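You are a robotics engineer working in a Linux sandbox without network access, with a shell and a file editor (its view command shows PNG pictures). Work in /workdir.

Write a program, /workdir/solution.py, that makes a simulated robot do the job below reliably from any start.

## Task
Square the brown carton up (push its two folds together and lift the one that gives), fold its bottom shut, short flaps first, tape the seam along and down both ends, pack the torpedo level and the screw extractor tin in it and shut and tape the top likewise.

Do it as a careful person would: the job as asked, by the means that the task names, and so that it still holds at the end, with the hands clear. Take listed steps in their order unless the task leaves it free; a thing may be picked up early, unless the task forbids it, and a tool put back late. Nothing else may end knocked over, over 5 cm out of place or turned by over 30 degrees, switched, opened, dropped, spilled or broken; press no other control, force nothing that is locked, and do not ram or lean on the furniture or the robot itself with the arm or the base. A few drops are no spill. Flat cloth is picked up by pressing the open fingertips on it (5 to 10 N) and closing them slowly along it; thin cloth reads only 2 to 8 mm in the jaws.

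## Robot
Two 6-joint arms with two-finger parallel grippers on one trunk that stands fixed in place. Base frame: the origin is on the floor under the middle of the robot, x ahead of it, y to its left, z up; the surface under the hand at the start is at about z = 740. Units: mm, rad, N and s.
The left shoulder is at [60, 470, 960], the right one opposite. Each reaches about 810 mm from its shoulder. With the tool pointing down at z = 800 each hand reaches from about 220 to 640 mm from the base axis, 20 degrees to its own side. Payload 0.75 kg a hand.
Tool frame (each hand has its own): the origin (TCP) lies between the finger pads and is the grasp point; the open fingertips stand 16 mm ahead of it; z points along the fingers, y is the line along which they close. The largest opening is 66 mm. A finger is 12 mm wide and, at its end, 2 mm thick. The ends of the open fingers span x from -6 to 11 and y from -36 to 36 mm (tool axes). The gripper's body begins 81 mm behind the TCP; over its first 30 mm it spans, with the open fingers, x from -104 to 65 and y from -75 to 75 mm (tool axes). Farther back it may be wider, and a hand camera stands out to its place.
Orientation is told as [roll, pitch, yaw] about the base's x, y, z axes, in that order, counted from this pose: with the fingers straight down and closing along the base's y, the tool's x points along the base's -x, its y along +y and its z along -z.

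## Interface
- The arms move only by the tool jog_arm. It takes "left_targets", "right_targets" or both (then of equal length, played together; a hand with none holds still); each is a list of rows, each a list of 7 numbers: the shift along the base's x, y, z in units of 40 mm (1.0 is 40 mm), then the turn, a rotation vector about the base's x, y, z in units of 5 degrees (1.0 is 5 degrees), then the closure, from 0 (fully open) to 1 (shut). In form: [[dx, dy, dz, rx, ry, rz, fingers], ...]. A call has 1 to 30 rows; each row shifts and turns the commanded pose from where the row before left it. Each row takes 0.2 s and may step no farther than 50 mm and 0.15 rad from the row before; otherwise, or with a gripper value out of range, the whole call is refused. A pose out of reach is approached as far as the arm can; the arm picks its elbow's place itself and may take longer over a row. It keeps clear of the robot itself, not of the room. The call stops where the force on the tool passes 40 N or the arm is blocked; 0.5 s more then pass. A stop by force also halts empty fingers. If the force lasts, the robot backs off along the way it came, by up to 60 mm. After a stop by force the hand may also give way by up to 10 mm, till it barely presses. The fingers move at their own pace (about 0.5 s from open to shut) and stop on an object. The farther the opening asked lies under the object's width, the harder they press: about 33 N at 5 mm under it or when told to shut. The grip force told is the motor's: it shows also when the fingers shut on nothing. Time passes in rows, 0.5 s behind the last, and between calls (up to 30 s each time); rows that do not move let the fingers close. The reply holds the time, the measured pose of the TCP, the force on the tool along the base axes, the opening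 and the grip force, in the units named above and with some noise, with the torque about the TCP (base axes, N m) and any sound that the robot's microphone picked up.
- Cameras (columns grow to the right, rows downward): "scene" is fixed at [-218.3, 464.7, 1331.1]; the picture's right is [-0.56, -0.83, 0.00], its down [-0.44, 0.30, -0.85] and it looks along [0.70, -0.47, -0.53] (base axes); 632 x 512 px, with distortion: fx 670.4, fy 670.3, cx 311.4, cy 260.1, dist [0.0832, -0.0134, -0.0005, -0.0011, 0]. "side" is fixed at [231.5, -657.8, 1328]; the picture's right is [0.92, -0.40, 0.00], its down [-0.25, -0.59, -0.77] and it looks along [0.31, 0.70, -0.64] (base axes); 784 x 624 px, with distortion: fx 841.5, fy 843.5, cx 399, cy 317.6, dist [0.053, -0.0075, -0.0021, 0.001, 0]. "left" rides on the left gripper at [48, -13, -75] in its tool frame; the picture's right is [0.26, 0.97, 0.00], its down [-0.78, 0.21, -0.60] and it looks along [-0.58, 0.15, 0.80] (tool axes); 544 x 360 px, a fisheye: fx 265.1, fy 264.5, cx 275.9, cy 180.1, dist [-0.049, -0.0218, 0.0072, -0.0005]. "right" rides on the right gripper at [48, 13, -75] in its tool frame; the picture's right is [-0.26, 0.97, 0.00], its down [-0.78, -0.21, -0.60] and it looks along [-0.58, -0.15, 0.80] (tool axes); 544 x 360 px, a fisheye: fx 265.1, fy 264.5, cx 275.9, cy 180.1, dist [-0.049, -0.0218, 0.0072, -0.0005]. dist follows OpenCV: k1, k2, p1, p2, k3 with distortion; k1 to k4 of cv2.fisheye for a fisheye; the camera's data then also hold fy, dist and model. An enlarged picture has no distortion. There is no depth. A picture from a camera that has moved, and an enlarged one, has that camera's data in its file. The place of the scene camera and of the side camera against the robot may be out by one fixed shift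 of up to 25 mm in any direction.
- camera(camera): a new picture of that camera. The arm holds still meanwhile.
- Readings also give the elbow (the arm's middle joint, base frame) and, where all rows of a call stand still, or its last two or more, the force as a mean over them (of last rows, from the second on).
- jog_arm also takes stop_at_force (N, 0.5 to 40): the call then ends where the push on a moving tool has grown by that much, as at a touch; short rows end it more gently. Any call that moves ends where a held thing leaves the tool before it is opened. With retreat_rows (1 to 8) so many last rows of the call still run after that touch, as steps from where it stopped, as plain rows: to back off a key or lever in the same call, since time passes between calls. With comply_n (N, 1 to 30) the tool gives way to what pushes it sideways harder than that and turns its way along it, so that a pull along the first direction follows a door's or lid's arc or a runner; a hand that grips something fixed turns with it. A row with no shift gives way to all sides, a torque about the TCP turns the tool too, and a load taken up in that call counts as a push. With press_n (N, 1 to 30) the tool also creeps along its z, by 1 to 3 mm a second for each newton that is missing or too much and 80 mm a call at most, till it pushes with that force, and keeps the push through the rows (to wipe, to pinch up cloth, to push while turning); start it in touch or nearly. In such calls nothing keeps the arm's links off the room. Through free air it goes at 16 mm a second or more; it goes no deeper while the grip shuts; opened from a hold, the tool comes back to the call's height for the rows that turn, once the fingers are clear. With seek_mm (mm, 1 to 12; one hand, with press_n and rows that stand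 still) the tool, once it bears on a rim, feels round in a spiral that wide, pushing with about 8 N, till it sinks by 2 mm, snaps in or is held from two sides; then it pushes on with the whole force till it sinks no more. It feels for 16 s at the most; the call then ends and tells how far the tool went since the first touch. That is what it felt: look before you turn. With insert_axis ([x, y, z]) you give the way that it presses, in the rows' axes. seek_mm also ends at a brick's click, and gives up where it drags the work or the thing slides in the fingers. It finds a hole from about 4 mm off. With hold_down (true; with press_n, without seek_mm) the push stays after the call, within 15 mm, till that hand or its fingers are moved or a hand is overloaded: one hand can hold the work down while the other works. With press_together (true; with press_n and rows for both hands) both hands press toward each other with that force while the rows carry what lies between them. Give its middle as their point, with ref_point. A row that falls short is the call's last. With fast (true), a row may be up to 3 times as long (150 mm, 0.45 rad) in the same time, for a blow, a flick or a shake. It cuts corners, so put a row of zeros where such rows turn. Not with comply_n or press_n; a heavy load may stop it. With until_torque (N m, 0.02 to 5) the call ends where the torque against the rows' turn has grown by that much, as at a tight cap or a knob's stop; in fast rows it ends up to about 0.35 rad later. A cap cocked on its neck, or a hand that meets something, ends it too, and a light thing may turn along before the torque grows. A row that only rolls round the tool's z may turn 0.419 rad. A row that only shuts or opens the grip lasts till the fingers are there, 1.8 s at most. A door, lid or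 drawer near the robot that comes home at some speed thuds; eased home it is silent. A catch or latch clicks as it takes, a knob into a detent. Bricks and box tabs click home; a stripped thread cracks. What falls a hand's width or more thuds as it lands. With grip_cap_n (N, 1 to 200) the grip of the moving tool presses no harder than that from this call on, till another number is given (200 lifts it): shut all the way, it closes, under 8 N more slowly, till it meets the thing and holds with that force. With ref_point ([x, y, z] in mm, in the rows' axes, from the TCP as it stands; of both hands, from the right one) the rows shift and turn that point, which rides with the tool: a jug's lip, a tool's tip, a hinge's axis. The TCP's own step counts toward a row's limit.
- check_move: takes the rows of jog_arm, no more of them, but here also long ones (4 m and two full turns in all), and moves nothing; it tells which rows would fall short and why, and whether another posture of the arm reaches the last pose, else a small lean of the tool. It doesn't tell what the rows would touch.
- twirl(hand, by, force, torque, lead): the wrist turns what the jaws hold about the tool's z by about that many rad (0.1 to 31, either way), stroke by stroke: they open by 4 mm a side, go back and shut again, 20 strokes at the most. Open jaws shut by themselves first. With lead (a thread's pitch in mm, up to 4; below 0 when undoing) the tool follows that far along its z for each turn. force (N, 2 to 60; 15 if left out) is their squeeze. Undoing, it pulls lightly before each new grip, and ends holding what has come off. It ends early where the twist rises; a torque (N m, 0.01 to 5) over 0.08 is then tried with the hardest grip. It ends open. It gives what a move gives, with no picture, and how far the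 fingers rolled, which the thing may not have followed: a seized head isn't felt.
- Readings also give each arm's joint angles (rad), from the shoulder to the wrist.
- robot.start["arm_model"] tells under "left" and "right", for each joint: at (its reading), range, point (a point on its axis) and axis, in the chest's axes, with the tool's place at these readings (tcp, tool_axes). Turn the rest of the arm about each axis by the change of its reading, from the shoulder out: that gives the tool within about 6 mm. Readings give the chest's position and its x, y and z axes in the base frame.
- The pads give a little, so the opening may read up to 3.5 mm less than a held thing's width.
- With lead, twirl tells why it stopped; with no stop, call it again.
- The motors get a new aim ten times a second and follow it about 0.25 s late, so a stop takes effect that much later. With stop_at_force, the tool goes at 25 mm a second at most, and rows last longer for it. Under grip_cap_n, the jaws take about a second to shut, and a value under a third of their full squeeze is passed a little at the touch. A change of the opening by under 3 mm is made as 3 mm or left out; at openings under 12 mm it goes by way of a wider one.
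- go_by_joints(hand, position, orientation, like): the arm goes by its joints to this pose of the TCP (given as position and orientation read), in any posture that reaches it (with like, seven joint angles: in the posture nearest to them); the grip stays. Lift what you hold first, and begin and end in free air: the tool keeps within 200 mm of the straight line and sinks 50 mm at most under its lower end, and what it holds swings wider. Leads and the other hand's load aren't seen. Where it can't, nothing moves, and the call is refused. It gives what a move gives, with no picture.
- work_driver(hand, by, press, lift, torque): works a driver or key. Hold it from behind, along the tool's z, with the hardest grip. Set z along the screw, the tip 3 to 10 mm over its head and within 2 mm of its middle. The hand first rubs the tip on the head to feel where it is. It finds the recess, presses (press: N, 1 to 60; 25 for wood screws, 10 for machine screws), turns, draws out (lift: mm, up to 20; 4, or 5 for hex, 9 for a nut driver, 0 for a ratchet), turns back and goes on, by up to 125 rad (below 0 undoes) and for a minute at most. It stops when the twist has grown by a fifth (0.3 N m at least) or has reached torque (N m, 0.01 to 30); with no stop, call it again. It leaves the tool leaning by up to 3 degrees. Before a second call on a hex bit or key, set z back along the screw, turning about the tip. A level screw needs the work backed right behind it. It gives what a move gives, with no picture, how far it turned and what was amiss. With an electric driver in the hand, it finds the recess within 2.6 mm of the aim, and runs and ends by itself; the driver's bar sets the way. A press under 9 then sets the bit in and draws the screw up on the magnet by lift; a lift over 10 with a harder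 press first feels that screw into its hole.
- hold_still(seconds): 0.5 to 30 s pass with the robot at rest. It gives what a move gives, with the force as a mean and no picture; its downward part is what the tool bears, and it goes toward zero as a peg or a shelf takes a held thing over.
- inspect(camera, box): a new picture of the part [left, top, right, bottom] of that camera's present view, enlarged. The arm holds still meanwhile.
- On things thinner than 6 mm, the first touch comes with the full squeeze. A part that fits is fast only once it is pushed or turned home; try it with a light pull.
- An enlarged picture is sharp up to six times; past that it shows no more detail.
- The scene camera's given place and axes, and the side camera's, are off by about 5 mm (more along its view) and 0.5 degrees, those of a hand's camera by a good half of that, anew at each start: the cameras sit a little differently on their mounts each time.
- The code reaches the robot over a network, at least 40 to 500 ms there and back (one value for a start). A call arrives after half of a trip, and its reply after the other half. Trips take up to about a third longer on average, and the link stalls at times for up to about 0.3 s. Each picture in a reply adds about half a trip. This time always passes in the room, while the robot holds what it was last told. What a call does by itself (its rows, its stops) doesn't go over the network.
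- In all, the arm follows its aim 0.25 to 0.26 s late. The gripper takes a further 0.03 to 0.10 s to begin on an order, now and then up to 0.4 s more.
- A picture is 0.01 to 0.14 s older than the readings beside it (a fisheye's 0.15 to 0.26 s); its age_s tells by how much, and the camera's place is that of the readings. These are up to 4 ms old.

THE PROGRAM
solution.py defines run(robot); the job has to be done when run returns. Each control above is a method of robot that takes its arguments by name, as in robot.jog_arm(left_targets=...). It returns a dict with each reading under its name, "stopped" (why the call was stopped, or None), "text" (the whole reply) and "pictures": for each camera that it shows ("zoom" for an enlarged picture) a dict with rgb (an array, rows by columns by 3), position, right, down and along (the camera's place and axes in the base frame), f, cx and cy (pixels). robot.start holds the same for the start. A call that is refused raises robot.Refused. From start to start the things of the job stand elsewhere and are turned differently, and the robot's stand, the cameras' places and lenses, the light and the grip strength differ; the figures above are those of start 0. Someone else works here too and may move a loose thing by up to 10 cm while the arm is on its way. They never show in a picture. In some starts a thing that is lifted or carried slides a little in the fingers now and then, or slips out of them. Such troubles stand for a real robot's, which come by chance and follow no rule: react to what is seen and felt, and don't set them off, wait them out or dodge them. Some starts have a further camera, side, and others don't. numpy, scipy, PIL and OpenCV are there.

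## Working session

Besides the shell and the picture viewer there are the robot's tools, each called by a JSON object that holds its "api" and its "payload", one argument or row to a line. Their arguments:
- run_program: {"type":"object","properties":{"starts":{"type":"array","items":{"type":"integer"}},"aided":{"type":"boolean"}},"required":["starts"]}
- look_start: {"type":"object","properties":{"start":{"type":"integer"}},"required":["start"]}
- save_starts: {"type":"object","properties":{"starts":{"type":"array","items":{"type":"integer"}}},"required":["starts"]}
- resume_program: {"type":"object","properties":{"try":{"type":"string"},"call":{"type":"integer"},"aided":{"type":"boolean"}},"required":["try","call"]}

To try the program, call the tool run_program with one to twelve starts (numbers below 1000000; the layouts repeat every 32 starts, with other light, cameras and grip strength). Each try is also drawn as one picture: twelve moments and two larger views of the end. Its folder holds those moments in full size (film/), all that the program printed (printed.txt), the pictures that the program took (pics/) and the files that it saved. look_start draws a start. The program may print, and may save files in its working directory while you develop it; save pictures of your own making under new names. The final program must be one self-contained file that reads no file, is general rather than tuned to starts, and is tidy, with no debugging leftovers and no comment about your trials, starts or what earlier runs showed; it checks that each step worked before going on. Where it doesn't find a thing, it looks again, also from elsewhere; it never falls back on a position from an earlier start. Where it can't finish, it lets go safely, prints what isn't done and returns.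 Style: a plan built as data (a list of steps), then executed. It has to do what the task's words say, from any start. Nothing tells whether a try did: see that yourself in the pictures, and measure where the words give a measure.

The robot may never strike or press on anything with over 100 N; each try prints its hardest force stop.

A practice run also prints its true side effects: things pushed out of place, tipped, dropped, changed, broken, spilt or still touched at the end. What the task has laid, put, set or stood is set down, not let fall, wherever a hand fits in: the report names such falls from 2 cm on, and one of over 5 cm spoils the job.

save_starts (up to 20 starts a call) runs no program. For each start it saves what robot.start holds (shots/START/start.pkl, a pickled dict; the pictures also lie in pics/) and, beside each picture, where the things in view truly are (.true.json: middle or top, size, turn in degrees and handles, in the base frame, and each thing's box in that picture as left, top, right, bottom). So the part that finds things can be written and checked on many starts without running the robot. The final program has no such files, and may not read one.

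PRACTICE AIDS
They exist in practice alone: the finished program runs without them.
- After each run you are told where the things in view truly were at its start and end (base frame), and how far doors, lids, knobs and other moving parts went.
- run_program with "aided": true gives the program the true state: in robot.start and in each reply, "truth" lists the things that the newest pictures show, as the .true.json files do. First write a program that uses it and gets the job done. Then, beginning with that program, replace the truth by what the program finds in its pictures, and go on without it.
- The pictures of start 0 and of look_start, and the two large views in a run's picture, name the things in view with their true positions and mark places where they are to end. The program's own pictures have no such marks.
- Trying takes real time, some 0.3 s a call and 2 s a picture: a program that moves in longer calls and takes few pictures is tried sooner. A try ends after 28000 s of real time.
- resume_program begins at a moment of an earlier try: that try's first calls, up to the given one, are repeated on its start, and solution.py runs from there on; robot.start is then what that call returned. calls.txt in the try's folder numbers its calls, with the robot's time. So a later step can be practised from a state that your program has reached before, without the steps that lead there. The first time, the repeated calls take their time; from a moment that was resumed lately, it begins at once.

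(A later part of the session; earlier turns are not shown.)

{"api": "run_program", "payload": {
  "starts": [32,33,35,37,38,39,41,47,48,51,53,56],
  "aided": true
}}

```text
start 32: the program ran to its end; ended at 777 s after 413 calls; force stops 0; side effects: none; picture: runs/092_start32/film.png
truly, at the start (base frame, mm): brown carton middle [398.0, 5.0, 742.0], turned -86.0 degrees; torpedo level middle [363.0, 255.0, 759.0], turned -127.0 degrees; brown carton inside top [354.0, 2.0, 828.0], turned -86.0 degrees; screw extractor tin middle [561.0, 339.0, 755.0], turned -69.0 degrees; brown carton front bottom flap middle [305.0, -2.0, 742.0], turned to 0.0 degrees (shut 90.0, open 0.0); brown carton left bottom flap middle [306.0, 33.0, 749.0], turned to 0.0 degrees (shut 90.0, open 0.0); brown carton left wall middle [396.0, 40.0, 749.0], turned to 2.0 degrees (shut 90.0, open 0.0); brown carton back bottom flap middle [318.0, -172.0, 752.0], turned to 0.0 degrees (shut 90.0, open 0.0); brown carton back wall middle [412.0, -164.0, 752.0], turned to 178.0 degrees (shut 90.0, open 0.0); brown carton front top flap middle [492.0, 12.0, 742.0], turned to 0.0 degrees (shut 90.0, open 0.0); brown carton left top flap middle [485.0, 47.0, 749.0], turned to 0.0 degrees (shut 90.0, open 0.0); brown carton back top flap middle [505.0, -157.0, 752.0], turned to 0.0 degrees (shut 90.0, open 0.0); leaflet middle [723.0, -59.0, 873.0], turned -80.0 degrees
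truly, at the end (base frame, mm): brown carton middle [459.0, -34.0, 792.0], turned -25.0 degrees; torpedo level middle [420.0, -82.0, 766.0], turned 157.0 degrees; brown carton inside top [423.0, -113.0, 748.0], turned -25.0 degrees; screw extractor tin middle [394.0, -138.0, 762.0], turned -25.0 degrees; brown carton back top flap middle [402.0, -152.0, 843.0], turned to 90.0 degrees (shut 90.0, open 0.0); brown carton back wall middle [384.0, -191.0, 792.0], turned to 89.0 degrees (shut 90.0, open 0.0); brown carton right top flap middle [493.0, -145.0, 839.0], turned to 90.0 degrees (shut 90.0, open 0.0); brown carton left top flap middle [349.0, -81.0, 839.0], turned to 90.0 degrees (shut 90.0, open 0.0); brown carton front top flap middle [441.0, -74.0, 843.0], turned to 90.3 degrees (shut 90.0, open 0.0); red tape gun middle [538.0, -441.0, 769.0], turned -1.0 degrees; brown carton back bottom flap middle [402.0, -152.0, 742.0], turned to 90.0 degrees (shut 90.0, open 0.0); brown carton left wall middle [310.0, -62.0, 792.0], turned to 91.0 degrees (shut 90.0, open 0.0); brown carton left bottom flap middle [349.0, -81.0, 745.0], turned to 89.8 degrees (shut 90.0, open 0.0); brown carton front bottom flap middle [441.0, -74.0, 742.0], turned to 90.0 degrees (shut 90.0, open 0.0)
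truly, parts that move: brown carton front bottom flap turns from 90 (shut) to 0 (open) degrees: 0 at the start, 0 to 90.3 on the way, 90 at the end; brown carton left bottom flap turns from 90 (shut) to 0 (open) degrees: 0 at the start, 0 to 125.4 on the way, 89.8 at the end; brown carton left wall turns from 90 (shut) to 0 (open) degrees: 2 at the start, 2 to 135 on the way, 91 at the end; brown carton back bottom flap turns from 90 (shut) to 0 (open) degrees: 0 at the start, 0 to 90.3 on the way, 90 at the end; brown carton back wall turns from 90 (shut) to 0 (open) degrees: 178 at the start, 45 to 178 on the way, 89 at the end; brown carton front top flap turns from 90 (shut) to 0 (open) degrees: 0 at the start, -1.3 to 90.3 on the way, 90.3 at the end; brown carton left top flap turns from 90 (shut) to 0 (open) degrees: 0 at the start, 0 to 128.4 on the way, 90 at the end; brown carton back top flap turns from 90 (shut) to 0 (open) degrees: 0 at the start, -0.6 to 90.3 on the way, 90 at the end

start 33: the program ran to its end; ended at 965 s after 474 calls; force stops 0; side effects: none; picture: runs/092_start33/film.png
truly, at the start (base frame, mm): brown carton middle [370.0, -115.0, 742.0], turned -90.0 degrees; torpedo level middle [346.0, 59.0, 759.0], turned 152.0 degrees; brown carton inside top [325.0, -115.0, 828.0], turned -90.0 degrees; screw extractor tin middle [469.0, 207.0, 755.0], turned -39.0 degrees; brown carton back wall middle [370.0, -285.0, 752.0], turned to 178.0 degrees (shut 90.0, open 0.0); brown carton back top flap middle [464.0, -285.0, 752.0], turned to 0.0 degrees (shut 90.0, open 0.0); brown carton right wall middle [370.0, -320.0, 745.0], turned to 2.0 degrees (shut 90.0, open 0.0); brown carton back bottom flap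 middle [276.0, -285.0, 752.0], turned to 0.0 degrees (shut 90.0, open 0.0); brown carton right top flap middle [460.0, -320.0, 745.0], turned to -0.0 degrees (shut 90.0, open 0.0); brown carton right bottom flap middle [280.0, -320.0, 745.0], turned to -0.0 degrees (shut 90.0, open 0.0); brown carton left wall middle [370.0, -80.0, 749.0], turned to 2.0 degrees (shut 90.0, open 0.0); brown carton front top flap middle [464.0, -115.0, 742.0], turned to 0.0 degrees (shut 90.0, open 0.0); brown carton front bottom flap middle [276.0, -115.0, 742.0], turned to 0.0 degrees (shut 90.0, open 0.0); brown carton left top flap middle [460.0, -80.0, 749.0], turned to 0.0 degrees (shut 90.0, open 0.0); brown carton left bottom flap middle [280.0, -80.0, 749.0], turned to 0.0 degrees (shut 90.0, open 0.0); red tape gun middle [414.0, -563.0, 769.0], turned 5.0 degrees
truly, at the end (base frame, mm): brown carton middle [445.0, -38.0, 792.0], turned -28.0 degrees; brown carton back top flap middle [385.0, -153.0, 843.0], turned to 90.1 degrees (shut 90.0, open 0.0); brown carton back wall middle [365.0, -191.0, 792.0], turned to 89.9 degrees (shut 90.0, open 0.0); brown carton right top flap middle [475.0, -151.0, 839.0], turned to 90.3 degrees (shut 90.0, open 0.0); brown carton right wall middle [513.0, -171.0, 792.0], turned to 90.1 degrees (shut 90.0, open 0.0); brown carton left top flap middle [335.0, -78.0, 839.0], turned to 90.0 degrees (shut 90.0, open 0.0); brown carton front top flap middle [425.0, -76.0, 843.0], turned to 90.3 degrees (shut 90.0, open 0.0); brown carton right bottom flap middle [475.0, -151.0, 745.0], turned to 89.8 degrees (shut 90.0, open 0.0); red tape gun middle [419.0, -564.0, 769.0], turned 3.0 degrees; brown carton left wall middle [297.0, -58.0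, 792.0], turned to 90.1 degrees (shut 90.0, open 0.0)
truly, parts that move: brown carton back wall turns from 90 (shut) to 0 (open) degrees: 178 at the start, 45 to 178 on the way, 89.9 at the end; brown carton back top flap turns from 90 (shut) to 0 (open) degrees: 0 at the start, -1.3 to 90.4 on the way, 90.1 at the end; brown carton right wall turns from 90 (shut) to 0 (open) degrees: 2 at the start, 2 to 135 on the way, 90.1 at the end; brown carton back bottom flap turns from 90 (shut) to 0 (open) degrees: 0 at the start, 0 to 90.3 on the way, 90 at the end; brown carton right top flap turns from 90 (shut) to 0 (open) degrees: -0 at the start, -0 to 158.8 on the way, 90.3 at the end; brown carton right bottom flap turns from 90 (shut) to 0 (open) degrees: -0 at the start, -0 to 159.4 on the way, 89.8 at the end; brown carton left wall turns from 90 (shut) to 0 (open) degrees: 2 at the start, 2 to 135 on the way, 90.1 at the end; brown carton front top flap turns from 90 (shut) to 0 (open) degrees: 0 at the start, -1 to 90.4 on the way, 90.3 at the end

start 35: the program ran to its end; ended at 906 s after 482 calls; force stops 0; side effects: none; picture: runs/092_start35/film.png
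truly, at the start (base frame, mm): brown carton middle [418.0, -4.0, 742.0], turned -92.0 degrees; torpedo level middle [353.0, 262.0, 759.0], turned 47.0 degrees; brown carton inside top [374.0, -2.0, 828.0], turned -92.0 degrees; screw extractor tin middle [515.0, 284.0, 755.0], turned -47.0 degrees; brown carton back bottom flap middle [318.0, -170.0, 752.0], turned to 0.0 degrees (shut 90.0, open 0.0); brown carton front bottom flap middle [324.0, 0.0, 742.0], turned to 0.0 degrees (shut 90.0, open 0.0); brown carton back wall middle [412.0, -174.0, 752.0], turned to 178.0 degrees (shut 90.0, open 0.0); brown carton left bottom flap middle [330.0, 35.0, 749.0], turned to 0.0 degrees (shut 90.0, open 0.0); brown carton right bottom flap middle [320.0, -205.0, 745.0], turned to -0.0 degrees (shut 90.0, open 0.0); brown carton left wall middle [419.0, 31.0, 749.0], turned to 2.0 degrees (shut 90.0, open 0.0); brown carton right wall middle [410.0, -209.0, 745.0], turned to 2.0 degrees (shut 90.0, open 0.0); brown carton back top flap middle [505.0, -177.0, 752.0], turned to 0.0 degrees (shut 90.0, open 0.0); brown carton front top flap middle [512.0, -7.0, 742.0], turned to 0.0 degrees (shut 90.0, open 0.0); brown carton left top flap middle [509.0, 28.0, 749.0], turned to 0.0 degrees (shut 90.0, open 0.0); brown carton right top flap middle [500.0, -212.0, 745.0], turned to -0.0 degrees (shut 90.0, open 0.0); leaflet middle [726.0, -15.0, 873.0], turned -84.0 degrees
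truly, at the end (base frame, mm): brown carton middle [448.0, -36.0, 792.0], turned -25.0 degrees; torpedo level middle [408.0, -84.0, 766.0], turned -26.0 degrees; brown carton inside top [411.0, -115.0, 748.0], turned -25.0 degrees; screw extractor tin middle [378.0, -139.0, 762.0], turned -26.0 degrees; brown carton back top flap middle [389.0, -153.0, 843.0], turned to 90.1 degrees (shut 90.0, open 0.0); brown carton back wall middle [370.0, -192.0, 792.0], turned to 88.9 degrees (shut 90.0, open 0.0); brown carton right top flap middle [480.0, -147.0, 839.0], turned to 90.0 degrees (shut 90.0, open 0.0); red tape gun middle [465.0, -426.0, 769.0], turned -18.0 degrees; brown carton left top flap middle [338.0, -81.0, 839.0], turned to 90.0 degrees (shut 90.0, open 0.0); brown carton front top flap middle [429.0, -75.0, 843.0], turned to 90.3 degrees (shut 90.0, open 0.0); brown carton right wall middle [519.0, -167.0, 792.0], turned to 91.1 degrees (shut 90.0, open 0.0); brown carton left wall middle [299.0, -62.0, 792.0], turned to 91.1 degrees (shut 90.0, open 0.0); brown carton left bottom flap middle [338.0, -81.0, 745.0], turned to 89.8 degrees (shut 90.0, open 0.0); brown carton front bottom flap middle [429.0, -75.0, 742.0], turned to 90.0 degrees (shut 90.0, open 0.0)
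truly, parts that move: brown carton back bottom flap turns from 90 (shut) to 0 (open) degrees: 0 at the start, -6.1 to 90.3 on the way, 90 at the end; brown carton front bottom flap turns from 90 (shut) to 0 (open) degrees: 0 at the start, -4.2 to 90.3 on the way, 90 at the end; brown carton back wall turns from 90 (shut) to 0 (open) degrees: 178 at the start, 45 to 178 on the way, 88.9 at the end; brown carton left bottom flap turns from 90 (shut) to 0 (open) degrees: 0 at the start, 0 to 125.7 on the way, 89.8 at the end; brown carton right bottom flap turns from 90 (shut) to 0 (open) degrees: -0 at the start, -0 to 163.8 on the way, 89.8 at the end; brown carton left wall turns from 90 (shut) to 0 (open) degrees: 2 at the start, 2 to 135 on the way, 91.1 at the end; brown carton right wall turns from 90 (shut) to 0 (open) degrees: 2 at the start, 2 to 135 on the way, 91.1 at the end; brown carton back top flap turns from 90 (shut) to 0 (open) degrees: 0 at the start, -1.7 to 90.4 on the way, 90.1 at the end

start 37: the program ran to its end; ended at 880 s after 405 calls; force stops 0; side effects: none; picture: runs/092_start37/film.png
truly, at the start (base frame, mm): brown carton middle [365.0, -68.0, 742.0], turned -104.0 degrees; torpedo level middle [439.0, 254.0, 759.0], turned 108.0 degrees; brown carton inside top [322.0, -57.0, 828.0], turned -104.0 degrees; screw extractor tin middle [275.0, 212.0, 755.0], turned 144.0 degrees; brown carton left wall middle [374.0, -34.0, 749.0], turned to 2.0 degrees (shut 90.0, open 0.0); brown carton left bottom flap middle [287.0, -12.0, 749.0], turned to 0.0 degrees (shut 90.0, open 0.0); brown carton front bottom flap middle [274.0, -45.0, 742.0], turned to 0.0 degrees (shut 90.0, open 0.0); brown carton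 back wall middle [324.0, -233.0, 752.0], turned to 178.0 degrees (shut 90.0, open 0.0); brown carton left top flap middle [461.0, -56.0, 749.0], turned to 0.0 degrees (shut 90.0, open 0.0); brown carton front top flap middle [457.0, -91.0, 742.0], turned to 0.0 degrees (shut 90.0, open 0.0); brown carton back bottom flap middle [233.0, -210.0, 752.0], turned to 0.0 degrees (shut 90.0, open 0.0); brown carton back top flap middle [415.0, -256.0, 752.0], turned to 0.0 degrees (shut 90.0, open 0.0); brown carton right wall middle [316.0, -267.0, 745.0], turned to 2.0 degrees (shut 90.0, open 0.0); brown carton right bottom flap middle [229.0, -245.0, 745.0], turned to -0.0 degrees (shut 90.0, open 0.0); brown carton right top flap middle [403.0, -289.0, 745.0], turned to -0.0 degrees (shut 90.0, open 0.0); leaflet middle [682.0, -158.0, 873.0], turned -98.0 degrees
truly, at the end (base frame, mm): brown carton middle [446.0, -34.0, 792.0], turned -27.0 degrees; torpedo level middle [404.0, -80.0, 766.0], turned 153.0 degrees; brown carton inside top [406.0, -112.0, 748.0], turned -27.0 degrees; screw extractor tin middle [369.0, -135.0, 761.0], turned 151.0 degrees; brown carton back top flap middle [382.0, -148.0, 843.0], turned to 90.1 degrees (shut 90.0, open 0.0); brown carton back wall middle [362.0, -187.0, 792.0], turned to 88.3 degrees (shut 90.0, open 0.0); brown carton right top flap middle [475.0, -145.0, 839.0], turned to 90.0 degrees (shut 90.0, open 0.0); brown carton left top flap middle [333.0, -76.0, 839.0], turned to 90.0 degrees (shut 90.0, open 0.0); brown carton right wall middle [512.0, -166.0, 792.0], turned to 91.7 degrees (shut 90.0, open 0.0); brown carton front top flap middle [426.0, -73.0, 843.0], turned to 90.3 degrees (shut 90.0, open 0.0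); brown carton back bottom flap middle [382.0, -148.0, 742.0], turned to 90.0 degrees (shut 90.0, open 0.0); red tape gun middle [545.0, -463.0, 769.0], turned 1.0 degrees; brown carton right bottom flap middle [475.0, -145.0, 745.0], turned to 89.8 degrees (shut 90.0, open 0.0); brown carton left wall middle [295.0, -55.0, 792.0], turned to 91.7 degrees (shut 90.0, open 0.0); brown carton left bottom flap middle [333.0, -76.0, 745.0], turned to 89.8 degrees (shut 90.0, open 0.0); brown carton front bottom flap middle [426.0, -73.0, 742.0], turned to 90.0 degrees (shut 90.0, open 0.0)
truly, parts that move: brown carton left wall turns from 90 (shut) to 0 (open) degrees: 2 at the start, 2 to 135 on the way, 91.7 at the end; brown carton left bottom flap turns from 90 (shut) to 0 (open) degrees: 0 at the start, 0 to 127.5 on the way, 89.8 at the end; brown carton front bottom flap turns from 90 (shut) to 0 (open) degrees: 0 at the start, -1.3 to 90.3 on the way, 90 at the end; brown carton back wall turns from 90 (shut) to 0 (open) degrees: 178 at the start, 45 to 178 on the way, 88.3 at the end; brown carton left top flap turns from 90 (shut) to 0 (open) degrees: 0 at the start, 0 to 124.8 on the way, 90 at the end; brown carton front top flap turns from 90 (shut) to 0 (open) degrees: 0 at the start, -2.5 to 90.3 on the way, 90.3 at the end; brown carton back bottom flap turns from 90 (shut) to 0 (open) degrees: 0 at the start, -0.7 to 90.3 on the way, 90 at the end; brown carton back top flap turns from 90 (shut) to 0 (open) degrees: 0 at the start, -1 to 90.3 on the way, 90.1 at the end

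start 38: the program ran to its end; ended at 802 s after 426 calls; force stops 0; side effects: none; picture: runs/092_start38/film.png
truly, at the start (base frame, mm): brown carton middle [461.0, -243.0, 742.0], turned -67.0 degrees; torpedo level middle [358.0, -20.0, 759.0], turned 170.0 degrees; brown carton inside top [420.0, -260.0, 828.0], turned -67.0 degrees; screw extractor tin middle [429.0, 136.0, 755.0], turned -157.0 degrees; brown carton left bottom flap middle [365.0, -246.0, 749.0], turned to 0.0 degrees (shut 90.0, open 0.0); brown carton front bottom flap middle [375.0, -280.0, 742.0], turned to 0.0 degrees (shut 90.0, open 0.0); brown carton back bottom flap middle [441.0, -436.0, 752.0], turned to 0.0 degrees (shut 90.0, open 0.0); brown carton left wall middle [448.0, -211.0, 749.0], turned to 2.0 degrees (shut 90.0, open 0.0); brown carton right bottom flap middle [458.0, -467.0, 745.0], turned to -0.0 degrees (shut 90.0, open 0.0); brown carton back wall middle [527.0, -400.0, 752.0], turned to 178.0 degrees (shut 90.0, open 0.0); brown carton right wall middle [541.0, -432.0, 745.0], turned to 2.0 degrees (shut 90.0, open 0.0); brown carton left top flap middle [531.0, -176.0, 749.0], turned to 0.0 degrees (shut 90.0, open 0.0); brown carton front top flap middle [548.0, -207.0, 742.0], turned to 0.0 degrees (shut 90.0, open 0.0); brown carton back top flap middle [614.0, -364.0, 752.0], turned to 0.0 degrees (shut 90.0, open 0.0); brown carton right top flap middle [624.0, -397.0, 745.0], turned to -0.0 degrees (shut 90.0, open 0.0); red tape gun middle [423.0, -650.0, 769.0], turned 19.0 degrees
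truly, at the end (base frame, mm): brown carton middle [449.0, -37.0, 792.0], turned -26.0 degrees; torpedo level middle [408.0, -80.0, 766.0], turned 154.0 degrees; brown carton inside top [411.0, -114.0, 748.0], turned -26.0 degrees; screw extractor tin middle [378.0, -133.0, 761.0], turned 153.0 degrees; brown carton back top flap middle [388.0, -152.0, 843.0], turned to 90.1 degrees (shut 90.0, open 0.0); brown carton back wall middle [369.0, -190.0, 792.0], turned to 88.8 degrees (shut 90.0, open 0.0); brown carton right top flap middle [480.0, -148.0, 839.0], turned to 90.0 degrees (shut 90.0, open 0.0); brown carton left top flap middle [338.0, -79.0, 839.0], turned to 90.0 degrees (shut 90.0, open 0.0); brown carton front top flap middle [430.0, -75.0, 843.0], turned to 90.3 degrees (shut 90.0, open 0.0); brown carton right wall middle [518.0, -168.0, 792.0], turned to 91.2 degrees (shut 90.0, open 0.0); brown carton back bottom flap middle [388.0, -152.0, 742.0], turned to 90.0 degrees (shut 90.0, open 0.0); brown carton right bottom flap middle [480.0, -148.0, 745.0], turned to 89.8 degrees (shut 90.0, open 0.0); brown carton left wall middle [300.0, -59.0, 792.0], turned to 91.2 degrees (shut 90.0, open 0.0); brown carton left bottom flap middle [338.0, -79.0, 745.0], turned to 89.8 degrees (shut 90.0, open 0.0); brown carton front bottom flap middle [430.0, -75.0, 742.0], turned to 90.0 degrees (shut 90.0, open 0.0); red tape gun middle [420.0, -654.0, 769.0], turned 19.0 degrees
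truly, parts that move: brown carton left bottom flap turns from 90 (shut) to 0 (open) degrees: 0 at the start, 0 to 130.2 on the way, 89.8 at the end; brown carton front bottom flap turns from 90 (shut) to 0 (open) degrees: 0 at the start, 0 to 90.3 on the way, 90 at the end; brown carton back bottom flap turns from 90 (shut) to 0 (open) degrees: 0 at the start, -0.6 to 90.3 on the way, 90 at the end; brown carton left wall turns from 90 (shut) to 0 (open) degrees: 2 at the start, 2 to 135 on the way, 91.2 at the end; brown carton right bottom flap turns from 90 (shut) to 0 (open) degrees: -0 at the start, -0 to 162.2 on the way, 89.8 at the end; brown carton back wall turns from 90 (shut) to 0 (open) degrees: 178 at the start, 45 to 178 on the way, 88.8 at the end; brown carton right wall turns from 90 (shut) to 0 (open) degrees: 2 at the start, 2 to 135 on the way, 91.2 at the end; brown carton left top flap turns from 90 (shut) to 0 (open) degrees: 0 at the start, 0 to 127.5 on the way, 90 at the end

start 39: the program ran to its end; ended at 793 s after 423 calls; force stops 0; side effects: none; picture: runs/092_start39/film.png
truly, at the start (base frame, mm): brown carton middle [333.0, -73.0, 742.0], turned -73.0 degrees; torpedo level middle [469.0, 127.0, 759.0], turned -14.0 degrees; brown carton inside top [291.0, -86.0, 828.0], turned -73.0 degrees; screw extractor tin middle [541.0, 257.0, 755.0], turned 87.0 degrees; brown carton back wall middle [383.0, -235.0, 752.0], turned to 178.0 degrees (shut 90.0, open 0.0); brown carton back top flap middle [473.0, -208.0, 752.0], turned to 0.0 degrees (shut 90.0, open 0.0); brown carton right wall middle [393.0, -269.0, 745.0], turned to 2.0 degrees (shut 90.0, open 0.0); brown carton back bottom flap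 middle [293.0, -263.0, 752.0], turned to 0.0 degrees (shut 90.0, open 0.0); brown carton right top flap middle [479.0, -243.0, 745.0], turned to -0.0 degrees (shut 90.0, open 0.0); brown carton right bottom flap middle [307.0, -295.0, 745.0], turned to -0.0 degrees (shut 90.0, open 0.0); brown carton left wall middle [323.0, -39.0, 749.0], turned to 2.0 degrees (shut 90.0, open 0.0); brown carton front top flap middle [423.0, -45.0, 742.0], turned to 0.0 degrees (shut 90.0, open 0.0); brown carton front bottom flap middle [244.0, -100.0, 742.0], turned to 0.0 degrees (shut 90.0, open 0.0); brown carton left top flap middle [409.0, -13.0, 749.0], turned to 0.0 degrees (shut 90.0, open 0.0); brown carton left bottom flap middle [237.0, -65.0, 749.0], turned to 0.0 degrees (shut 90.0, open 0.0); red tape gun middle [407.0, -530.0, 769.0], turned 27.0 degrees
truly, at the end (base frame, mm): brown carton middle [457.0, -34.0, 792.0], turned -25.0 degrees; torpedo level middle [419.0, -80.0, 766.0], turned -26.0 degrees; brown carton inside top [420.0, -112.0, 748.0], turned -25.0 degrees; brown carton back top flap middle [401.0, -151.0, 843.0], turned to 90.0 degrees (shut 90.0, open 0.0); brown carton back wall middle [382.0, -190.0, 792.0], turned to 89.9 degrees (shut 90.0, open 0.0); brown carton right top flap middle [491.0, -146.0, 839.0], turned to 90.0 degrees (shut 90.0, open 0.0); brown carton left top flap middle [348.0, -78.0, 839.0], turned to 90.0 degrees (shut 90.0, open 0.0); brown carton front top flap middle [439.0, -73.0, 843.0], turned to 90.3 degrees (shut 90.0, open 0.0); brown carton right wall middle [530.0, -164.0, 792.0], turned to 90.1 degrees (shut 90.0, open 0.0); red tape gun middle [407.0, -530.0, 769.0], turned 26.0 degrees; brown carton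 back bottom flap middle [401.0, -151.0, 742.0], turned to 90.0 degrees (shut 90.0, open 0.0); brown carton right bottom flap middle [491.0, -146.0, 745.0], turned to 89.8 degrees (shut 90.0, open 0.0); brown carton left wall middle [309.0, -60.0, 792.0], turned to 90.1 degrees (shut 90.0, open 0.0); brown carton left bottom flap middle [348.0, -78.0, 745.0], turned to 89.8 degrees (shut 90.0, open 0.0); brown carton front bottom flap middle [439.0, -73.0, 742.0], turned to 90.0 degrees (shut 90.0, open 0.0)
truly, parts that move: brown carton back wall turns from 90 (shut) to 0 (open) degrees: 178 at the start, 45 to 178 on the way, 89.9 at the end; brown carton back top flap turns from 90 (shut) to 0 (open) degrees: 0 at the start, -2.1 to 90.3 on the way, 90 at the end; brown carton right wall turns from 90 (shut) to 0 (open) degrees: 2 at the start, 2 to 135 on the way, 90.1 at the end; brown carton back bottom flap turns from 90 (shut) to 0 (open) degrees: 0 at the start, -0.9 to 90.3 on the way, 90 at the end; brown carton right top flap turns from 90 (shut) to 0 (open) degrees: -0 at the start, -0 to 159 on the way, 90 at the end; brown carton right bottom flap turns from 90 (shut) to 0 (open) degrees: -0 at the start, -0 to 159.1 on the way, 89.8 at the end; brown carton left wall turns from 90 (shut) to 0 (open) degrees: 2 at the start, 2 to 135 on the way, 90.1 at the end; brown carton front top flap turns from 90 (shut) to 0 (open) degrees: 0 at the start, -1.4 to 90.3 on the way, 90.3 at the end

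start 41: the program ran to its end; ended at 835 s after 436 calls; force stops 0; side effects: none; picture: runs/092_start41/film.png
truly, at the start (base frame, mm): brown carton middle [475.0, -65.0, 742.0], turned -75.0 degrees; torpedo level middle [426.0, 240.0, 759.0], turned -152.0 degrees; brown carton inside top [432.0, -77.0, 828.0], turned -75.0 degrees; screw extractor tin middle [624.0, 194.0, 755.0], turned 46.0 degrees; brown carton left bottom flap middle [379.0, -54.0, 749.0], turned to 0.0 degrees (shut 90.0, open 0.0); brown carton front bottom flap middle [385.0, -89.0, 742.0], turned to 0.0 degrees (shut 90.0, open 0.0); brown carton back bottom flap middle [428.0, -253.0, 752.0], turned to 0.0 degrees (shut 90.0, open 0.0); brown carton left wall middle [466.0, -31.0, 749.0], turned to 2.0 degrees (shut 90.0, open 0.0); brown carton back wall middle [518.0, -230.0, 752.0], turned to 178.0 degrees (shut 90.0, open 0.0); brown carton left top flap middle [553.0, -8.0, 749.0], turned to 0.0 degrees (shut 90.0, open 0.0); brown carton front top flap middle [566.0, -41.0, 742.0], turned to 0.0 degrees (shut 90.0, open 0.0); brown carton back top flap middle [609.0, -206.0, 752.0], turned to -0.0 degrees (shut 90.0, open 0.0)
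truly, at the end (base frame, mm): brown carton middle [452.0, -35.0, 792.0], turned -26.0 degrees; torpedo level middle [411.0, -79.0, 766.0], turned 155.0 degrees; brown carton inside top [414.0, -113.0, 748.0], turned -26.0 degrees; screw extractor tin middle [381.0, -132.0, 761.0], turned -26.0 degrees; brown carton back top flap middle [392.0, -151.0, 843.0], turned to 90.0 degrees (shut 90.0, open 0.0); brown carton back wall middle [373.0, -189.0, 792.0], turned to 89.2 degrees (shut 90.0, open 0.0); brown carton left top flap middle [342.0, -78.0, 839.0], turned to 90.0 degrees (shut 90.0, open 0.0); brown carton front top flap middle [433.0, -73.0, 843.0], turned to 90.3 degrees (shut 90.0, open 0.0); red tape gun middle [504.0, -480.0, 769.0], turned 26.0 degrees; brown carton back bottom flap middle [392.0, -151.0, 742.0], turned to 90.0 degrees (shut 90.0, open 0.0); brown carton left wall middle [303.0, -58.0, 792.0], turned to 90.8 degrees (shut 90.0, open 0.0); brown carton left bottom flap middle [342.0, -78.0, 745.0], turned to 89.7 degrees (shut 90.0, open 0.0); brown carton front bottom flap middle [433.0, -73.0, 742.0], turned to 90.0 degrees (shut 90.0, open 0.0)
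truly, parts that move: brown carton left bottom flap turns from 90 (shut) to 0 (open) degrees: 0 at the start, 0 to 128.6 on the way, 89.7 at the end; brown carton front bottom flap turns from 90 (shut) to 0 (open) degrees: 0 at the start, -0.4 to 90.3 on the way, 90 at the end; brown carton back bottom flap turns from 90 (shut) to 0 (open) degrees: 0 at the start, -1 to 90.3 on the way, 90 at the end; brown carton left wall turns from 90 (shut) to 0 (open) degrees: 2 at the start, 2 to 135 on the way, 90.8 at the end; brown carton back wall turns from 90 (shut) to 0 (open) degrees: 178 at the start, 45 to 178 on the way, 89.2 at the end; brown carton left top flap turns from 90 (shut) to 0 (open) degrees: 0 at the start, 0 to 123.9 on the way, 90 at the end; brown carton front top flap turns from 90 (shut) to 0 (open) degrees: 0 at the start, -1.7 to 90.3 on the way, 90.3 at the end; brown carton back top flap turns from 90 (shut) to 0 (open) degrees: -0 at the start, -1.2 to 90.3 on the way, 90 at the end

start 47: the program ran to its end; ended at 1080 s after 512 calls; force stops 0; side effects: none; picture: runs/092_start47/film.png
truly, at the start (base frame, mm): brown carton middle [480.0, -161.0, 742.0], turned -78.0 degrees; torpedo level middle [297.0, 48.0, 759.0], turned 172.0 degrees; brown carton inside top [437.0, -170.0, 828.0], turned -78.0 degrees; screw extractor tin middle [582.0, 81.0, 755.0], turned -74.0 degrees; brown carton front bottom flap middle [388.0, -180.0, 742.0], turned to 0.0 degrees (shut 90.0, open 0.0); brown carton left bottom flap middle [385.0, -145.0, 749.0], turned to 0.0 degrees (shut 90.0, open 0.0); brown carton back bottom flap middle [424.0, -346.0, 752.0], turned to 0.0 degrees (shut 90.0, open 0.0); brown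 carton right bottom flap middle [435.0, -380.0, 745.0], turned to -0.0 degrees (shut 90.0, open 0.0); brown carton left wall middle [473.0, -126.0, 749.0], turned to 2.0 degrees (shut 90.0, open 0.0); brown carton back wall middle [516.0, -327.0, 752.0], turned to 178.0 degrees (shut 90.0, open 0.0); brown carton right wall middle [523.0, -361.0, 745.0], turned to 2.0 degrees (shut 90.0, open 0.0); brown carton left top flap middle [561.0, -107.0, 749.0], turned to 0.0 degrees (shut 90.0, open 0.0); brown carton front top flap middle [572.0, -141.0, 742.0], turned to 0.0 degrees (shut 90.0, open 0.0); brown carton back top flap middle [608.0, -307.0, 752.0], turned to 0.0 degrees (shut 90.0, open 0.0); brown carton right top flap middle [611.0, -342.0, 745.0], turned to -0.0 degrees (shut 90.0, open 0.0)
truly, at the end (base frame, mm): brown carton middle [448.0, -28.0, 792.0], turned -26.0 degrees; brown carton back top flap middle [387.0, -143.0, 843.0], turned to 90.0 degrees (shut 90.0, open 0.0); brown carton back wall middle [368.0, -182.0, 792.0], turned to 88.7 degrees (shut 90.0, open 0.0); brown carton right top flap middle [479.0, -139.0, 839.0], turned to 90.0 degrees (shut 90.0, open 0.0); brown carton right wall middle [517.0, -159.0, 792.0], turned to 91.3 degrees (shut 90.0, open 0.0); brown carton left top flap middle [337.0, -71.0, 839.0], turned to 90.0 degrees (shut 90.0, open 0.0); brown carton front top flap middle [429.0, -67.0, 843.0], turned to 90.3 degrees (shut 90.0, open 0.0); brown carton back bottom flap middle [387.0, -143.0, 742.0], turned to 90.0 degrees (shut 90.0, open 0.0); brown carton left wall middle [299.0, -51.0, 792.0], turned to 91.3 degrees (shut 90.0, open 0.0); red tape gun middle [393.0, -648.0, 769.0], turned 14.0 degrees
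truly, parts that move: brown carton front bottom flap turns from 90 (shut) to 0 (open) degrees: 0 at the start, 0 to 90.3 on the way, 90 at the end; brown carton left bottom flap turns from 90 (shut) to 0 (open) degrees: 0 at the start, 0 to 127.6 on the way, 89.8 at the end; brown carton back bottom flap turns from 90 (shut) to 0 (open) degrees: 0 at the start, 0 to 90.3 on the way, 90 at the end; brown carton right bottom flap turns from 90 (shut) to 0 (open) degrees: -0 at the start, -0 to 162.9 on the way, 89.8 at the end; brown carton left wall turns from 90 (shut) to 0 (open) degrees: 2 at the start, 2 to 135 on the way, 91.3 at the end; brown carton back wall turns from 90 (shut) to 0 (open) degrees: 178 at the start, 45 to 178 on the way, 88.7 at the end; brown carton right wall turns from 90 (shut) to 0 (open) degrees: 2 at the start, 2 to 135 on the way, 91.3 at the end; brown carton left top flap turns from 90 (shut) to 0 (open) degrees: 0 at the start, 0 to 125.5 on the way, 90 at the end

start 48: the program ran to its end; ended at 832 s after 423 calls; force stops 0; side effects: none; picture: runs/092_start48/film.png
truly, at the start (base frame, mm): brown carton middle [441.0, -201.0, 742.0], turned -109.0 degrees; torpedo level middle [378.0, 178.0, 759.0], turned 112.0 degrees; brown carton inside top [399.0, -186.0, 828.0], turned -109.0 degrees; screw extractor tin middle [664.0, 112.0, 755.0], turned -4.0 degrees; brown carton back wall middle [386.0, -362.0, 752.0], turned to 178.0 degrees (shut 90.0, open 0.0); brown carton back bottom flap middle [297.0, -331.0, 752.0], turned to 0.0 degrees (shut 90.0, open 0.0); brown carton left wall middle [453.0, -168.0, 749.0], turned to 2.0 degrees (shut 90.0, open 0.0); brown carton right wall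 middle [375.0, -395.0, 745.0], turned to 2.0 degrees (shut 90.0, open 0.0); brown carton back top flap middle [475.0, -392.0, 752.0], turned to 0.0 degrees (shut 90.0, open 0.0); brown carton front bottom flap middle [352.0, -171.0, 742.0], turned to 0.0 degrees (shut 90.0, open 0.0); brown carton left bottom flap middle [367.0, -139.0, 749.0], turned to 0.0 degrees (shut 90.0, open 0.0); brown carton front top flap middle [530.0, -231.0, 742.0], turned to 0.0 degrees (shut 90.0, open 0.0); brown carton right bottom flap middle [290.0, -366.0, 745.0], turned to -0.0 degrees (shut 90.0, open 0.0); brown carton left top flap middle [538.0, -197.0, 749.0], turned to 0.0 degrees (shut 90.0, open 0.0); brown carton right top flap middle [460.0, -424.0, 745.0], turned to -0.0 degrees (shut 90.0, open 0.0); leaflet middle [706.0, -253.0, 873.0], turned -103.0 degrees
truly, at the end (base frame, mm): brown carton middle [437.0, -32.0, 792.0], turned -27.0 degrees; torpedo level middle [400.0, -80.0, 766.0], turned 153.0 degrees; brown carton inside top [397.0, -109.0, 748.0], turned -27.0 degrees; screw extractor tin middle [364.0, -132.0, 761.0], turned -25.0 degrees; brown carton back top flap middle [380.0, -149.0, 843.0], turned to 90.1 degrees (shut 90.0, open 0.0); brown carton back wall middle [360.0, -187.0, 792.0], turned to 91.0 degrees (shut 90.0, open 0.0); brown carton right top flap middle [468.0, -146.0, 839.0], turned to 90.0 degrees (shut 90.0, open 0.0); brown carton right wall middle [507.0, -165.0, 792.0], turned to 89.0 degrees (shut 90.0, open 0.0); brown carton left top flap middle [329.0, -73.0, 839.0], turned to 90.0 degrees (shut 90.0, open 0.0); brown carton front top flap middle [417.0, -70.0, 843.0], turned to 90.3 degrees (shut 90.0, open 0.0);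 brown carton back bottom flap middle [380.0, -149.0, 742.0], turned to 90.0 degrees (shut 90.0, open 0.0); brown carton right bottom flap middle [468.0, -146.0, 745.0], turned to 89.8 degrees (shut 90.0, open 0.0); brown carton left wall middle [290.0, -54.0, 792.0], turned to 89.0 degrees (shut 90.0, open 0.0); brown carton left bottom flap middle [329.0, -73.0, 745.0], turned to 89.8 degrees (shut 90.0, open 0.0); brown carton front bottom flap middle [417.0, -70.0, 742.0], turned to 90.0 degrees (shut 90.0, open 0.0); leaflet middle [706.0, -253.0, 873.0], turned -103.0 degrees
truly, parts that move: brown carton back wall turns from 90 (shut) to 0 (open) degrees: 178 at the start, 45 to 178 on the way, 91 at the end; brown carton back bottom flap turns from 90 (shut) to 0 (open) degrees: 0 at the start, 0 to 90.3 on the way, 90 at the end; brown carton left wall turns from 90 (shut) to 0 (open) degrees: 2 at the start, 2 to 135 on the way, 89 at the end; brown carton right wall turns from 90 (shut) to 0 (open) degrees: 2 at the start, 2 to 135 on the way, 89 at the end; brown carton back top flap turns from 90 (shut) to 0 (open) degrees: 0 at the start, -1.5 to 90.3 on the way, 90.1 at the end; brown carton front bottom flap turns from 90 (shut) to 0 (open) degrees: 0 at the start, 0 to 90.3 on the way, 90 at the end; brown carton left bottom flap turns from 90 (shut) to 0 (open) degrees: 0 at the start, 0 to 127.8 on the way, 89.8 at the end; brown carton front top flap turns from 90 (shut) to 0 (open) degrees: 0 at the start, -0.9 to 90.3 on the way, 90.3 at the end

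start 51: the program ran to its end; ended at 925 s after 427 calls; force stops 0; side effects: none; picture: runs/092_start51/film.png
truly, at the start (base frame, mm): brown carton middle [356.0, -142.0, 742.0], turned -91.0 degrees; torpedo level middle [343.0, 150.0, 759.0], turned -143.0 degrees; brown carton inside top [311.0, -141.0, 828.0], turned -91.0 degrees; screw extractor tin middle [520.0, 143.0, 755.0], turned -100.0 degrees; brown carton left wall middle [357.0, -106.0, 749.0], turned to 2.0 degrees (shut 90.0, open 0.0); brown carton left bottom flap middle [267.0, -105.0, 749.0], turned to 0.0 degrees (shut 90.0, open 0.0); brown carton front bottom flap middle [262.0, -140.0, 742.0], turned to 0.0 degrees (shut 90.0, open 0.0); brown carton left top flap middle [447.0, -108.0, 749.0], turned to 0.0 degrees (shut 90.0, open 0.0); brown carton back wall middle [353.0, -311.0, 752.0], turned to 178.0 degrees (shut 90.0, open 0.0); brown carton back bottom flap middle [259.0, -310.0, 752.0], turned to 0.0 degrees (shut 90.0, open 0.0); brown carton front top flap middle [450.0, -143.0, 742.0], turned to 0.0 degrees (shut 90.0, open 0.0); brown carton right wall middle [352.0, -347.0, 745.0], turned to 2.0 degrees (shut 90.0, open 0.0); brown carton right bottom flap middle [263.0, -345.0, 745.0], turned to -0.0 degrees (shut 90.0, open 0.0); brown carton back top flap middle [447.0, -313.0, 752.0], turned to 0.0 degrees (shut 90.0, open 0.0); brown carton right top flap middle [442.0, -348.0, 745.0], turned to -0.0 degrees (shut 90.0, open 0.0)
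truly, at the end (base frame, mm): brown carton middle [442.0, -34.0, 792.0], turned -26.0 degrees; torpedo level middle [403.0, -79.0, 766.0], turned 154.0 degrees; screw extractor tin middle [371.0, -135.0, 762.0], turned 155.0 degrees; brown carton back top flap middle [381.0, -149.0, 843.0], turned to 90.1 degrees (shut 90.0, open 0.0); brown carton back wall middle [362.0, -188.0, 792.0], turned to 88.6 degrees (shut 90.0, open 0.0); brown carton right top flap middle [473.0, -145.0, 839.0], turned to 90.0 degrees (shut 90.0, open 0.0); brown carton left top flap middle [331.0, -77.0, 839.0], turned to 90.0 degrees (shut 90.0, open 0.0); brown carton right wall middle [512.0, -165.0, 792.0], turned to 91.4 degrees (shut 90.0, open 0.0); brown carton front top flap middle [423.0, -73.0, 843.0], turned to 90.3 degrees (shut 90.0, open 0.0); brown carton back bottom flap middle [381.0, -149.0, 742.0], turned to 90.0 degrees (shut 90.0, open 0.0); brown carton right bottom flap middle [473.0, -145.0, 745.0], turned to 89.8 degrees (shut 90.0, open 0.0); brown carton left wall middle [293.0, -57.0, 792.0], turned to 91.4 degrees (shut 90.0, open 0.0); red tape gun middle [521.0, -539.0, 769.0], turned -8.0 degrees; brown carton left bottom flap middle [331.0, -77.0, 745.0], turned to 89.8 degrees (shut 90.0, open 0.0); brown carton front bottom flap middle [423.0, -73.0, 742.0], turned to 90.0 degrees (shut 90.0, open 0.0); leaflet middle [717.0, -166.0, 873.0], turned -95.0 degrees
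truly, parts that move: brown carton left wall turns from 90 (shut) to 0 (open) degrees: 2 at the start, 2 to 135 on the way, 91.4 at the end; brown carton left bottom flap turns from 90 (shut) to 0 (open) degrees: 0 at the start, 0 to 127.3 on the way, 89.8 at the end; brown carton front bottom flap turns from 90 (shut) to 0 (open) degrees: 0 at the start, 0 to 90.3 on the way, 90 at the end; brown carton left top flap turns from 90 (shut) to 0 (open) degrees: 0 at the start, 0 to 126.6 on the way, 90 at the end; brown carton back wall turns from 90 (shut) to 0 (open) degrees: 178 at the start, 45 to 178 on the way, 88.6 at the end; brown carton back bottom flap turns from 90 (shut) to 0 (open) degrees: 0 at the start, 0 to 90.3 on the way, 90 at the end; brown carton front top flap turns from 90 (shut) to 0 (open) degrees: 0 at the start, -0.5 to 90.3 on the way, 90.3 at the end; brown carton right wall turns from 90 (shut) to 0 (open) degrees: 2 at the start, 2 to 135 on the way, 91.4 at the end

start 53: the program ran to its end; ended at 1028 s after 483 calls; force stops 0; side effects: none; picture: runs/092_start53/film.png
truly, at the start (base frame, mm): brown carton middle [476.0, -163.0, 742.0], turned -71.0 degrees; torpedo level middle [442.0, 96.0, 759.0], turned -139.0 degrees; brown carton inside top [433.0, -177.0, 828.0], turned -71.0 degrees; screw extractor tin middle [603.0, 137.0, 755.0], turned -19.0 degrees; brown carton left bottom flap middle [379.0, -159.0, 749.0], turned to 0.0 degrees (shut 90.0, open 0.0); brown carton front bottom flap middle [387.0, -193.0, 742.0], turned to 0.0 degrees (shut 90.0, open 0.0); brown carton left wall middle [464.0, -129.0, 749.0], turned to 2.0 degrees (shut 90.0, open 0.0); brown carton back bottom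 flap middle [442.0, -354.0, 752.0], turned to 0.0 degrees (shut 90.0, open 0.0); brown carton left top flap middle [549.0, -100.0, 749.0], turned to 0.0 degrees (shut 90.0, open 0.0); brown carton front top flap middle [564.0, -132.0, 742.0], turned to 0.0 degrees (shut 90.0, open 0.0); brown carton back wall middle [531.0, -323.0, 752.0], turned to 178.0 degrees (shut 90.0, open 0.0); brown carton right bottom flap middle [457.0, -386.0, 745.0], turned to -0.0 degrees (shut 90.0, open 0.0); brown carton right wall middle [542.0, -357.0, 745.0], turned to 2.0 degrees (shut 90.0, open 0.0); brown carton back top flap middle [619.0, -293.0, 752.0], turned to 0.0 degrees (shut 90.0, open 0.0)
truly, at the end (base frame, mm): brown carton middle [454.0, -39.0, 792.0], turned -27.0 degrees; torpedo level middle [420.0, -88.0, 766.0], turned 154.0 degrees; brown carton inside top [414.0, -116.0, 748.0], turned -27.0 degrees; screw extractor tin middle [387.0, -142.0, 762.0], turned -27.0 degrees; brown carton back top flap middle [400.0, -157.0, 843.0], turned to 90.0 degrees (shut 90.0, open 0.0); brown carton back wall middle [380.0, -196.0, 792.0], turned to 92.2 degrees (shut 90.0, open 0.0); brown carton right top flap middle [486.0, -154.0, 839.0], turned to 90.1 degrees (shut 90.0, open 0.0); brown carton left top flap middle [348.0, -80.0, 839.0], turned to 90.0 degrees (shut 90.0, open 0.0); brown carton front top flap middle [434.0, -77.0, 843.0], turned to 90.3 degrees (shut 90.0, open 0.0); brown carton right wall middle [525.0, -173.0, 792.0], turned to 87.8 degrees (shut 90.0, open 0.0); brown carton back bottom flap middle [400.0, -157.0, 742.0], turned to 90.0 degrees (shut 90.0, open 0.0); brown carton left wall middle [309.0, -62.0, 792.0], turned to 87.8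 degrees (shut 90.0, open 0.0); brown carton left bottom flap middle [348.0, -80.0, 745.0], turned to 89.8 degrees (shut 90.0, open 0.0); red tape gun middle [628.0, -527.0, 769.0], turned -4.0 degrees
truly, parts that move: brown carton left bottom flap turns from 90 (shut) to 0 (open) degrees: 0 at the start, 0 to 126.4 on the way, 89.8 at the end; brown carton front bottom flap turns from 90 (shut) to 0 (open) degrees: 0 at the start, 0 to 90.3 on the way, 90 at the end; brown carton left wall turns from 90 (shut) to 0 (open) degrees: 2 at the start, 2 to 135 on the way, 87.8 at the end; brown carton back bottom flap turns from 90 (shut) to 0 (open) degrees: 0 at the start, -0.2 to 90.3 on the way, 90 at the end; brown carton left top flap turns from 90 (shut) to 0 (open) degrees: 0 at the start, 0 to 122.9 on the way, 90 at the end; brown carton front top flap turns from 90 (shut) to 0 (open) degrees: 0 at the start, -1.2 to 90.3 on the way, 90.3 at the end; brown carton back wall turns from 90 (shut) to 0 (open) degrees: 178 at the start, 45 to 178 on the way, 92.2 at the end; brown carton right bottom flap turns from 90 (shut) to 0 (open) degrees: -0 at the start, -0 to 161.6 on the way, 89.8 at the end

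start 56: the program ran to its end; ended at 953 s after 417 calls; force stops 0; side effects: none; picture: runs/092_start56/film.png
truly, at the start (base frame, mm): brown carton middle [420.0, -165.0, 742.0], turned -90.0 degrees; torpedo level middle [654.0, 104.0, 759.0], turned -88.0 degrees; brown carton inside top [375.0, -165.0, 828.0], turned -90.0 degrees; screw extractor tin middle [353.0, 1.0, 755.0], turned -172.0 degrees; brown carton back wall middle [420.0, -335.0, 752.0], turned to 178.0 degrees (shut 90.0, open 0.0); brown carton left bottom flap middle [330.0, -130.0, 749.0], turned to 0.0 degrees (shut 90.0, open 0.0); brown carton left wall middle [420.0, -130.0, 749.0], turned to 2.0 degrees (shut 90.0, open 0.0); brown carton back bottom flap middle [326.0, -335.0, 752.0], turned to 0.0 degrees (shut 90.0, open 0.0); brown carton right wall middle [420.0, -370.0, 745.0], turned to 2.0 degrees (shut 90.0, open 0.0); brown carton back top flap middle [514.0, -335.0, 752.0], turned to 0.0 degrees (shut 90.0, open 0.0); brown carton right bottom flap middle [330.0, -370.0, 745.0], turned to -0.0 degrees (shut 90.0, open 0.0); brown carton front bottom flap middle [326.0, -165.0, 742.0], turned to 0.0 degrees (shut 90.0, open 0.0); brown carton right top flap middle [510.0, -370.0, 745.0], turned to -0.0 degrees (shut 90.0, open 0.0); brown carton left top flap middle [510.0, -130.0, 749.0], turned to 0.0 degrees (shut 90.0, open 0.0); brown carton front top flap middle [514.0, -165.0, 742.0], turned to 0.0 degrees (shut 90.0, open 0.0); red tape gun middle [463.0, -613.0, 769.0], turned 5.0 degrees
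truly, at the end (base frame, mm): brown carton middle [444.0, -37.0, 792.0], turned -27.0 degrees; torpedo level middle [402.0, -84.0, 766.0], turned -27.0 degrees; brown carton inside top [404.0, -114.0, 748.0], turned -27.0 degrees; screw extractor tin middle [373.0, -137.0, 762.0], turned 153.0 degrees; brown carton back top flap middle [380.0, -151.0, 843.0], turned to 90.1 degrees (shut 90.0, open 0.0); brown carton back wall middle [361.0, -190.0, 792.0], turned to 88.6 degrees (shut 90.0, open 0.0); brown carton right top flap middle [473.0, -149.0, 839.0], turned to 90.0 degrees (shut 90.0, open 0.0); brown carton right wall middle [510.0, -170.0, 792.0], turned to 91.4 degrees (shut 90.0, open 0.0); brown carton left top flap middle [332.0, -78.0, 839.0], turned to 90.0 degrees (shut 90.0, open 0.0); brown carton front top flap middle [424.0, -76.0, 843.0], turned to 90.3 degrees (shut 90.0, open 0.0); brown carton back bottom flap middle [380.0, -151.0, 742.0], turned to 90.0 degrees (shut 90.0, open 0.0); brown carton right bottom flap middle [473.0, -149.0, 745.0], turned to 89.8 degrees (shut 90.0, open 0.0); brown carton left wall middle [294.0, -58.0, 792.0], turned to 91.4 degrees (shut 90.0, open 0.0); brown carton left bottom flap middle [332.0, -78.0, 745.0], turned to 89.8 degrees (shut 90.0, open 0.0); brown carton front bottom flap middle [424.0, -76.0, 742.0], turned to 90.0 degrees (shut 90.0, open 0.0); red tape gun middle [464.0, -617.0, 769.0], turned 4.0 degrees
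truly, parts that move: brown carton back wall turns from 90 (shut) to 0 (open) degrees: 178 at the start, 45 to 178 on the way, 88.6 at the end; brown carton left bottom flap turns from 90 (shut) to 0 (open) degrees: 0 at the start, 0 to 135.8 on the way, 89.8 at the end; brown carton left wall turns from 90 (shut) to 0 (open) degrees: 2 at the start, 2 to 135 on the way, 91.4 at the end; brown carton back bottom flap turns from 90 (shut) to 0 (open) degrees: 0 at the start, -16.7 to 90.4 on the way, 90 at the end; brown carton right wall turns from 90 (shut) to 0 (open) degrees: 2 at the start, 2 to 135 on the way, 91.4 at the end; brown carton back top flap turns from 90 (shut) to 0 (open) degrees: 0 at the start, -1.3 to 90.3 on the way, 90.1 at the end; brown carton right bottom flap turns from 90 (shut) to 0 (open) degrees: -0 at the start, -0 to 166.4 on the way, 89.8 at the end; brown carton front bottom flap turns from 90 (shut) to 0 (open) degrees: 0 at the start, -14.1 to 90.4 on the way, 90 at the end
```

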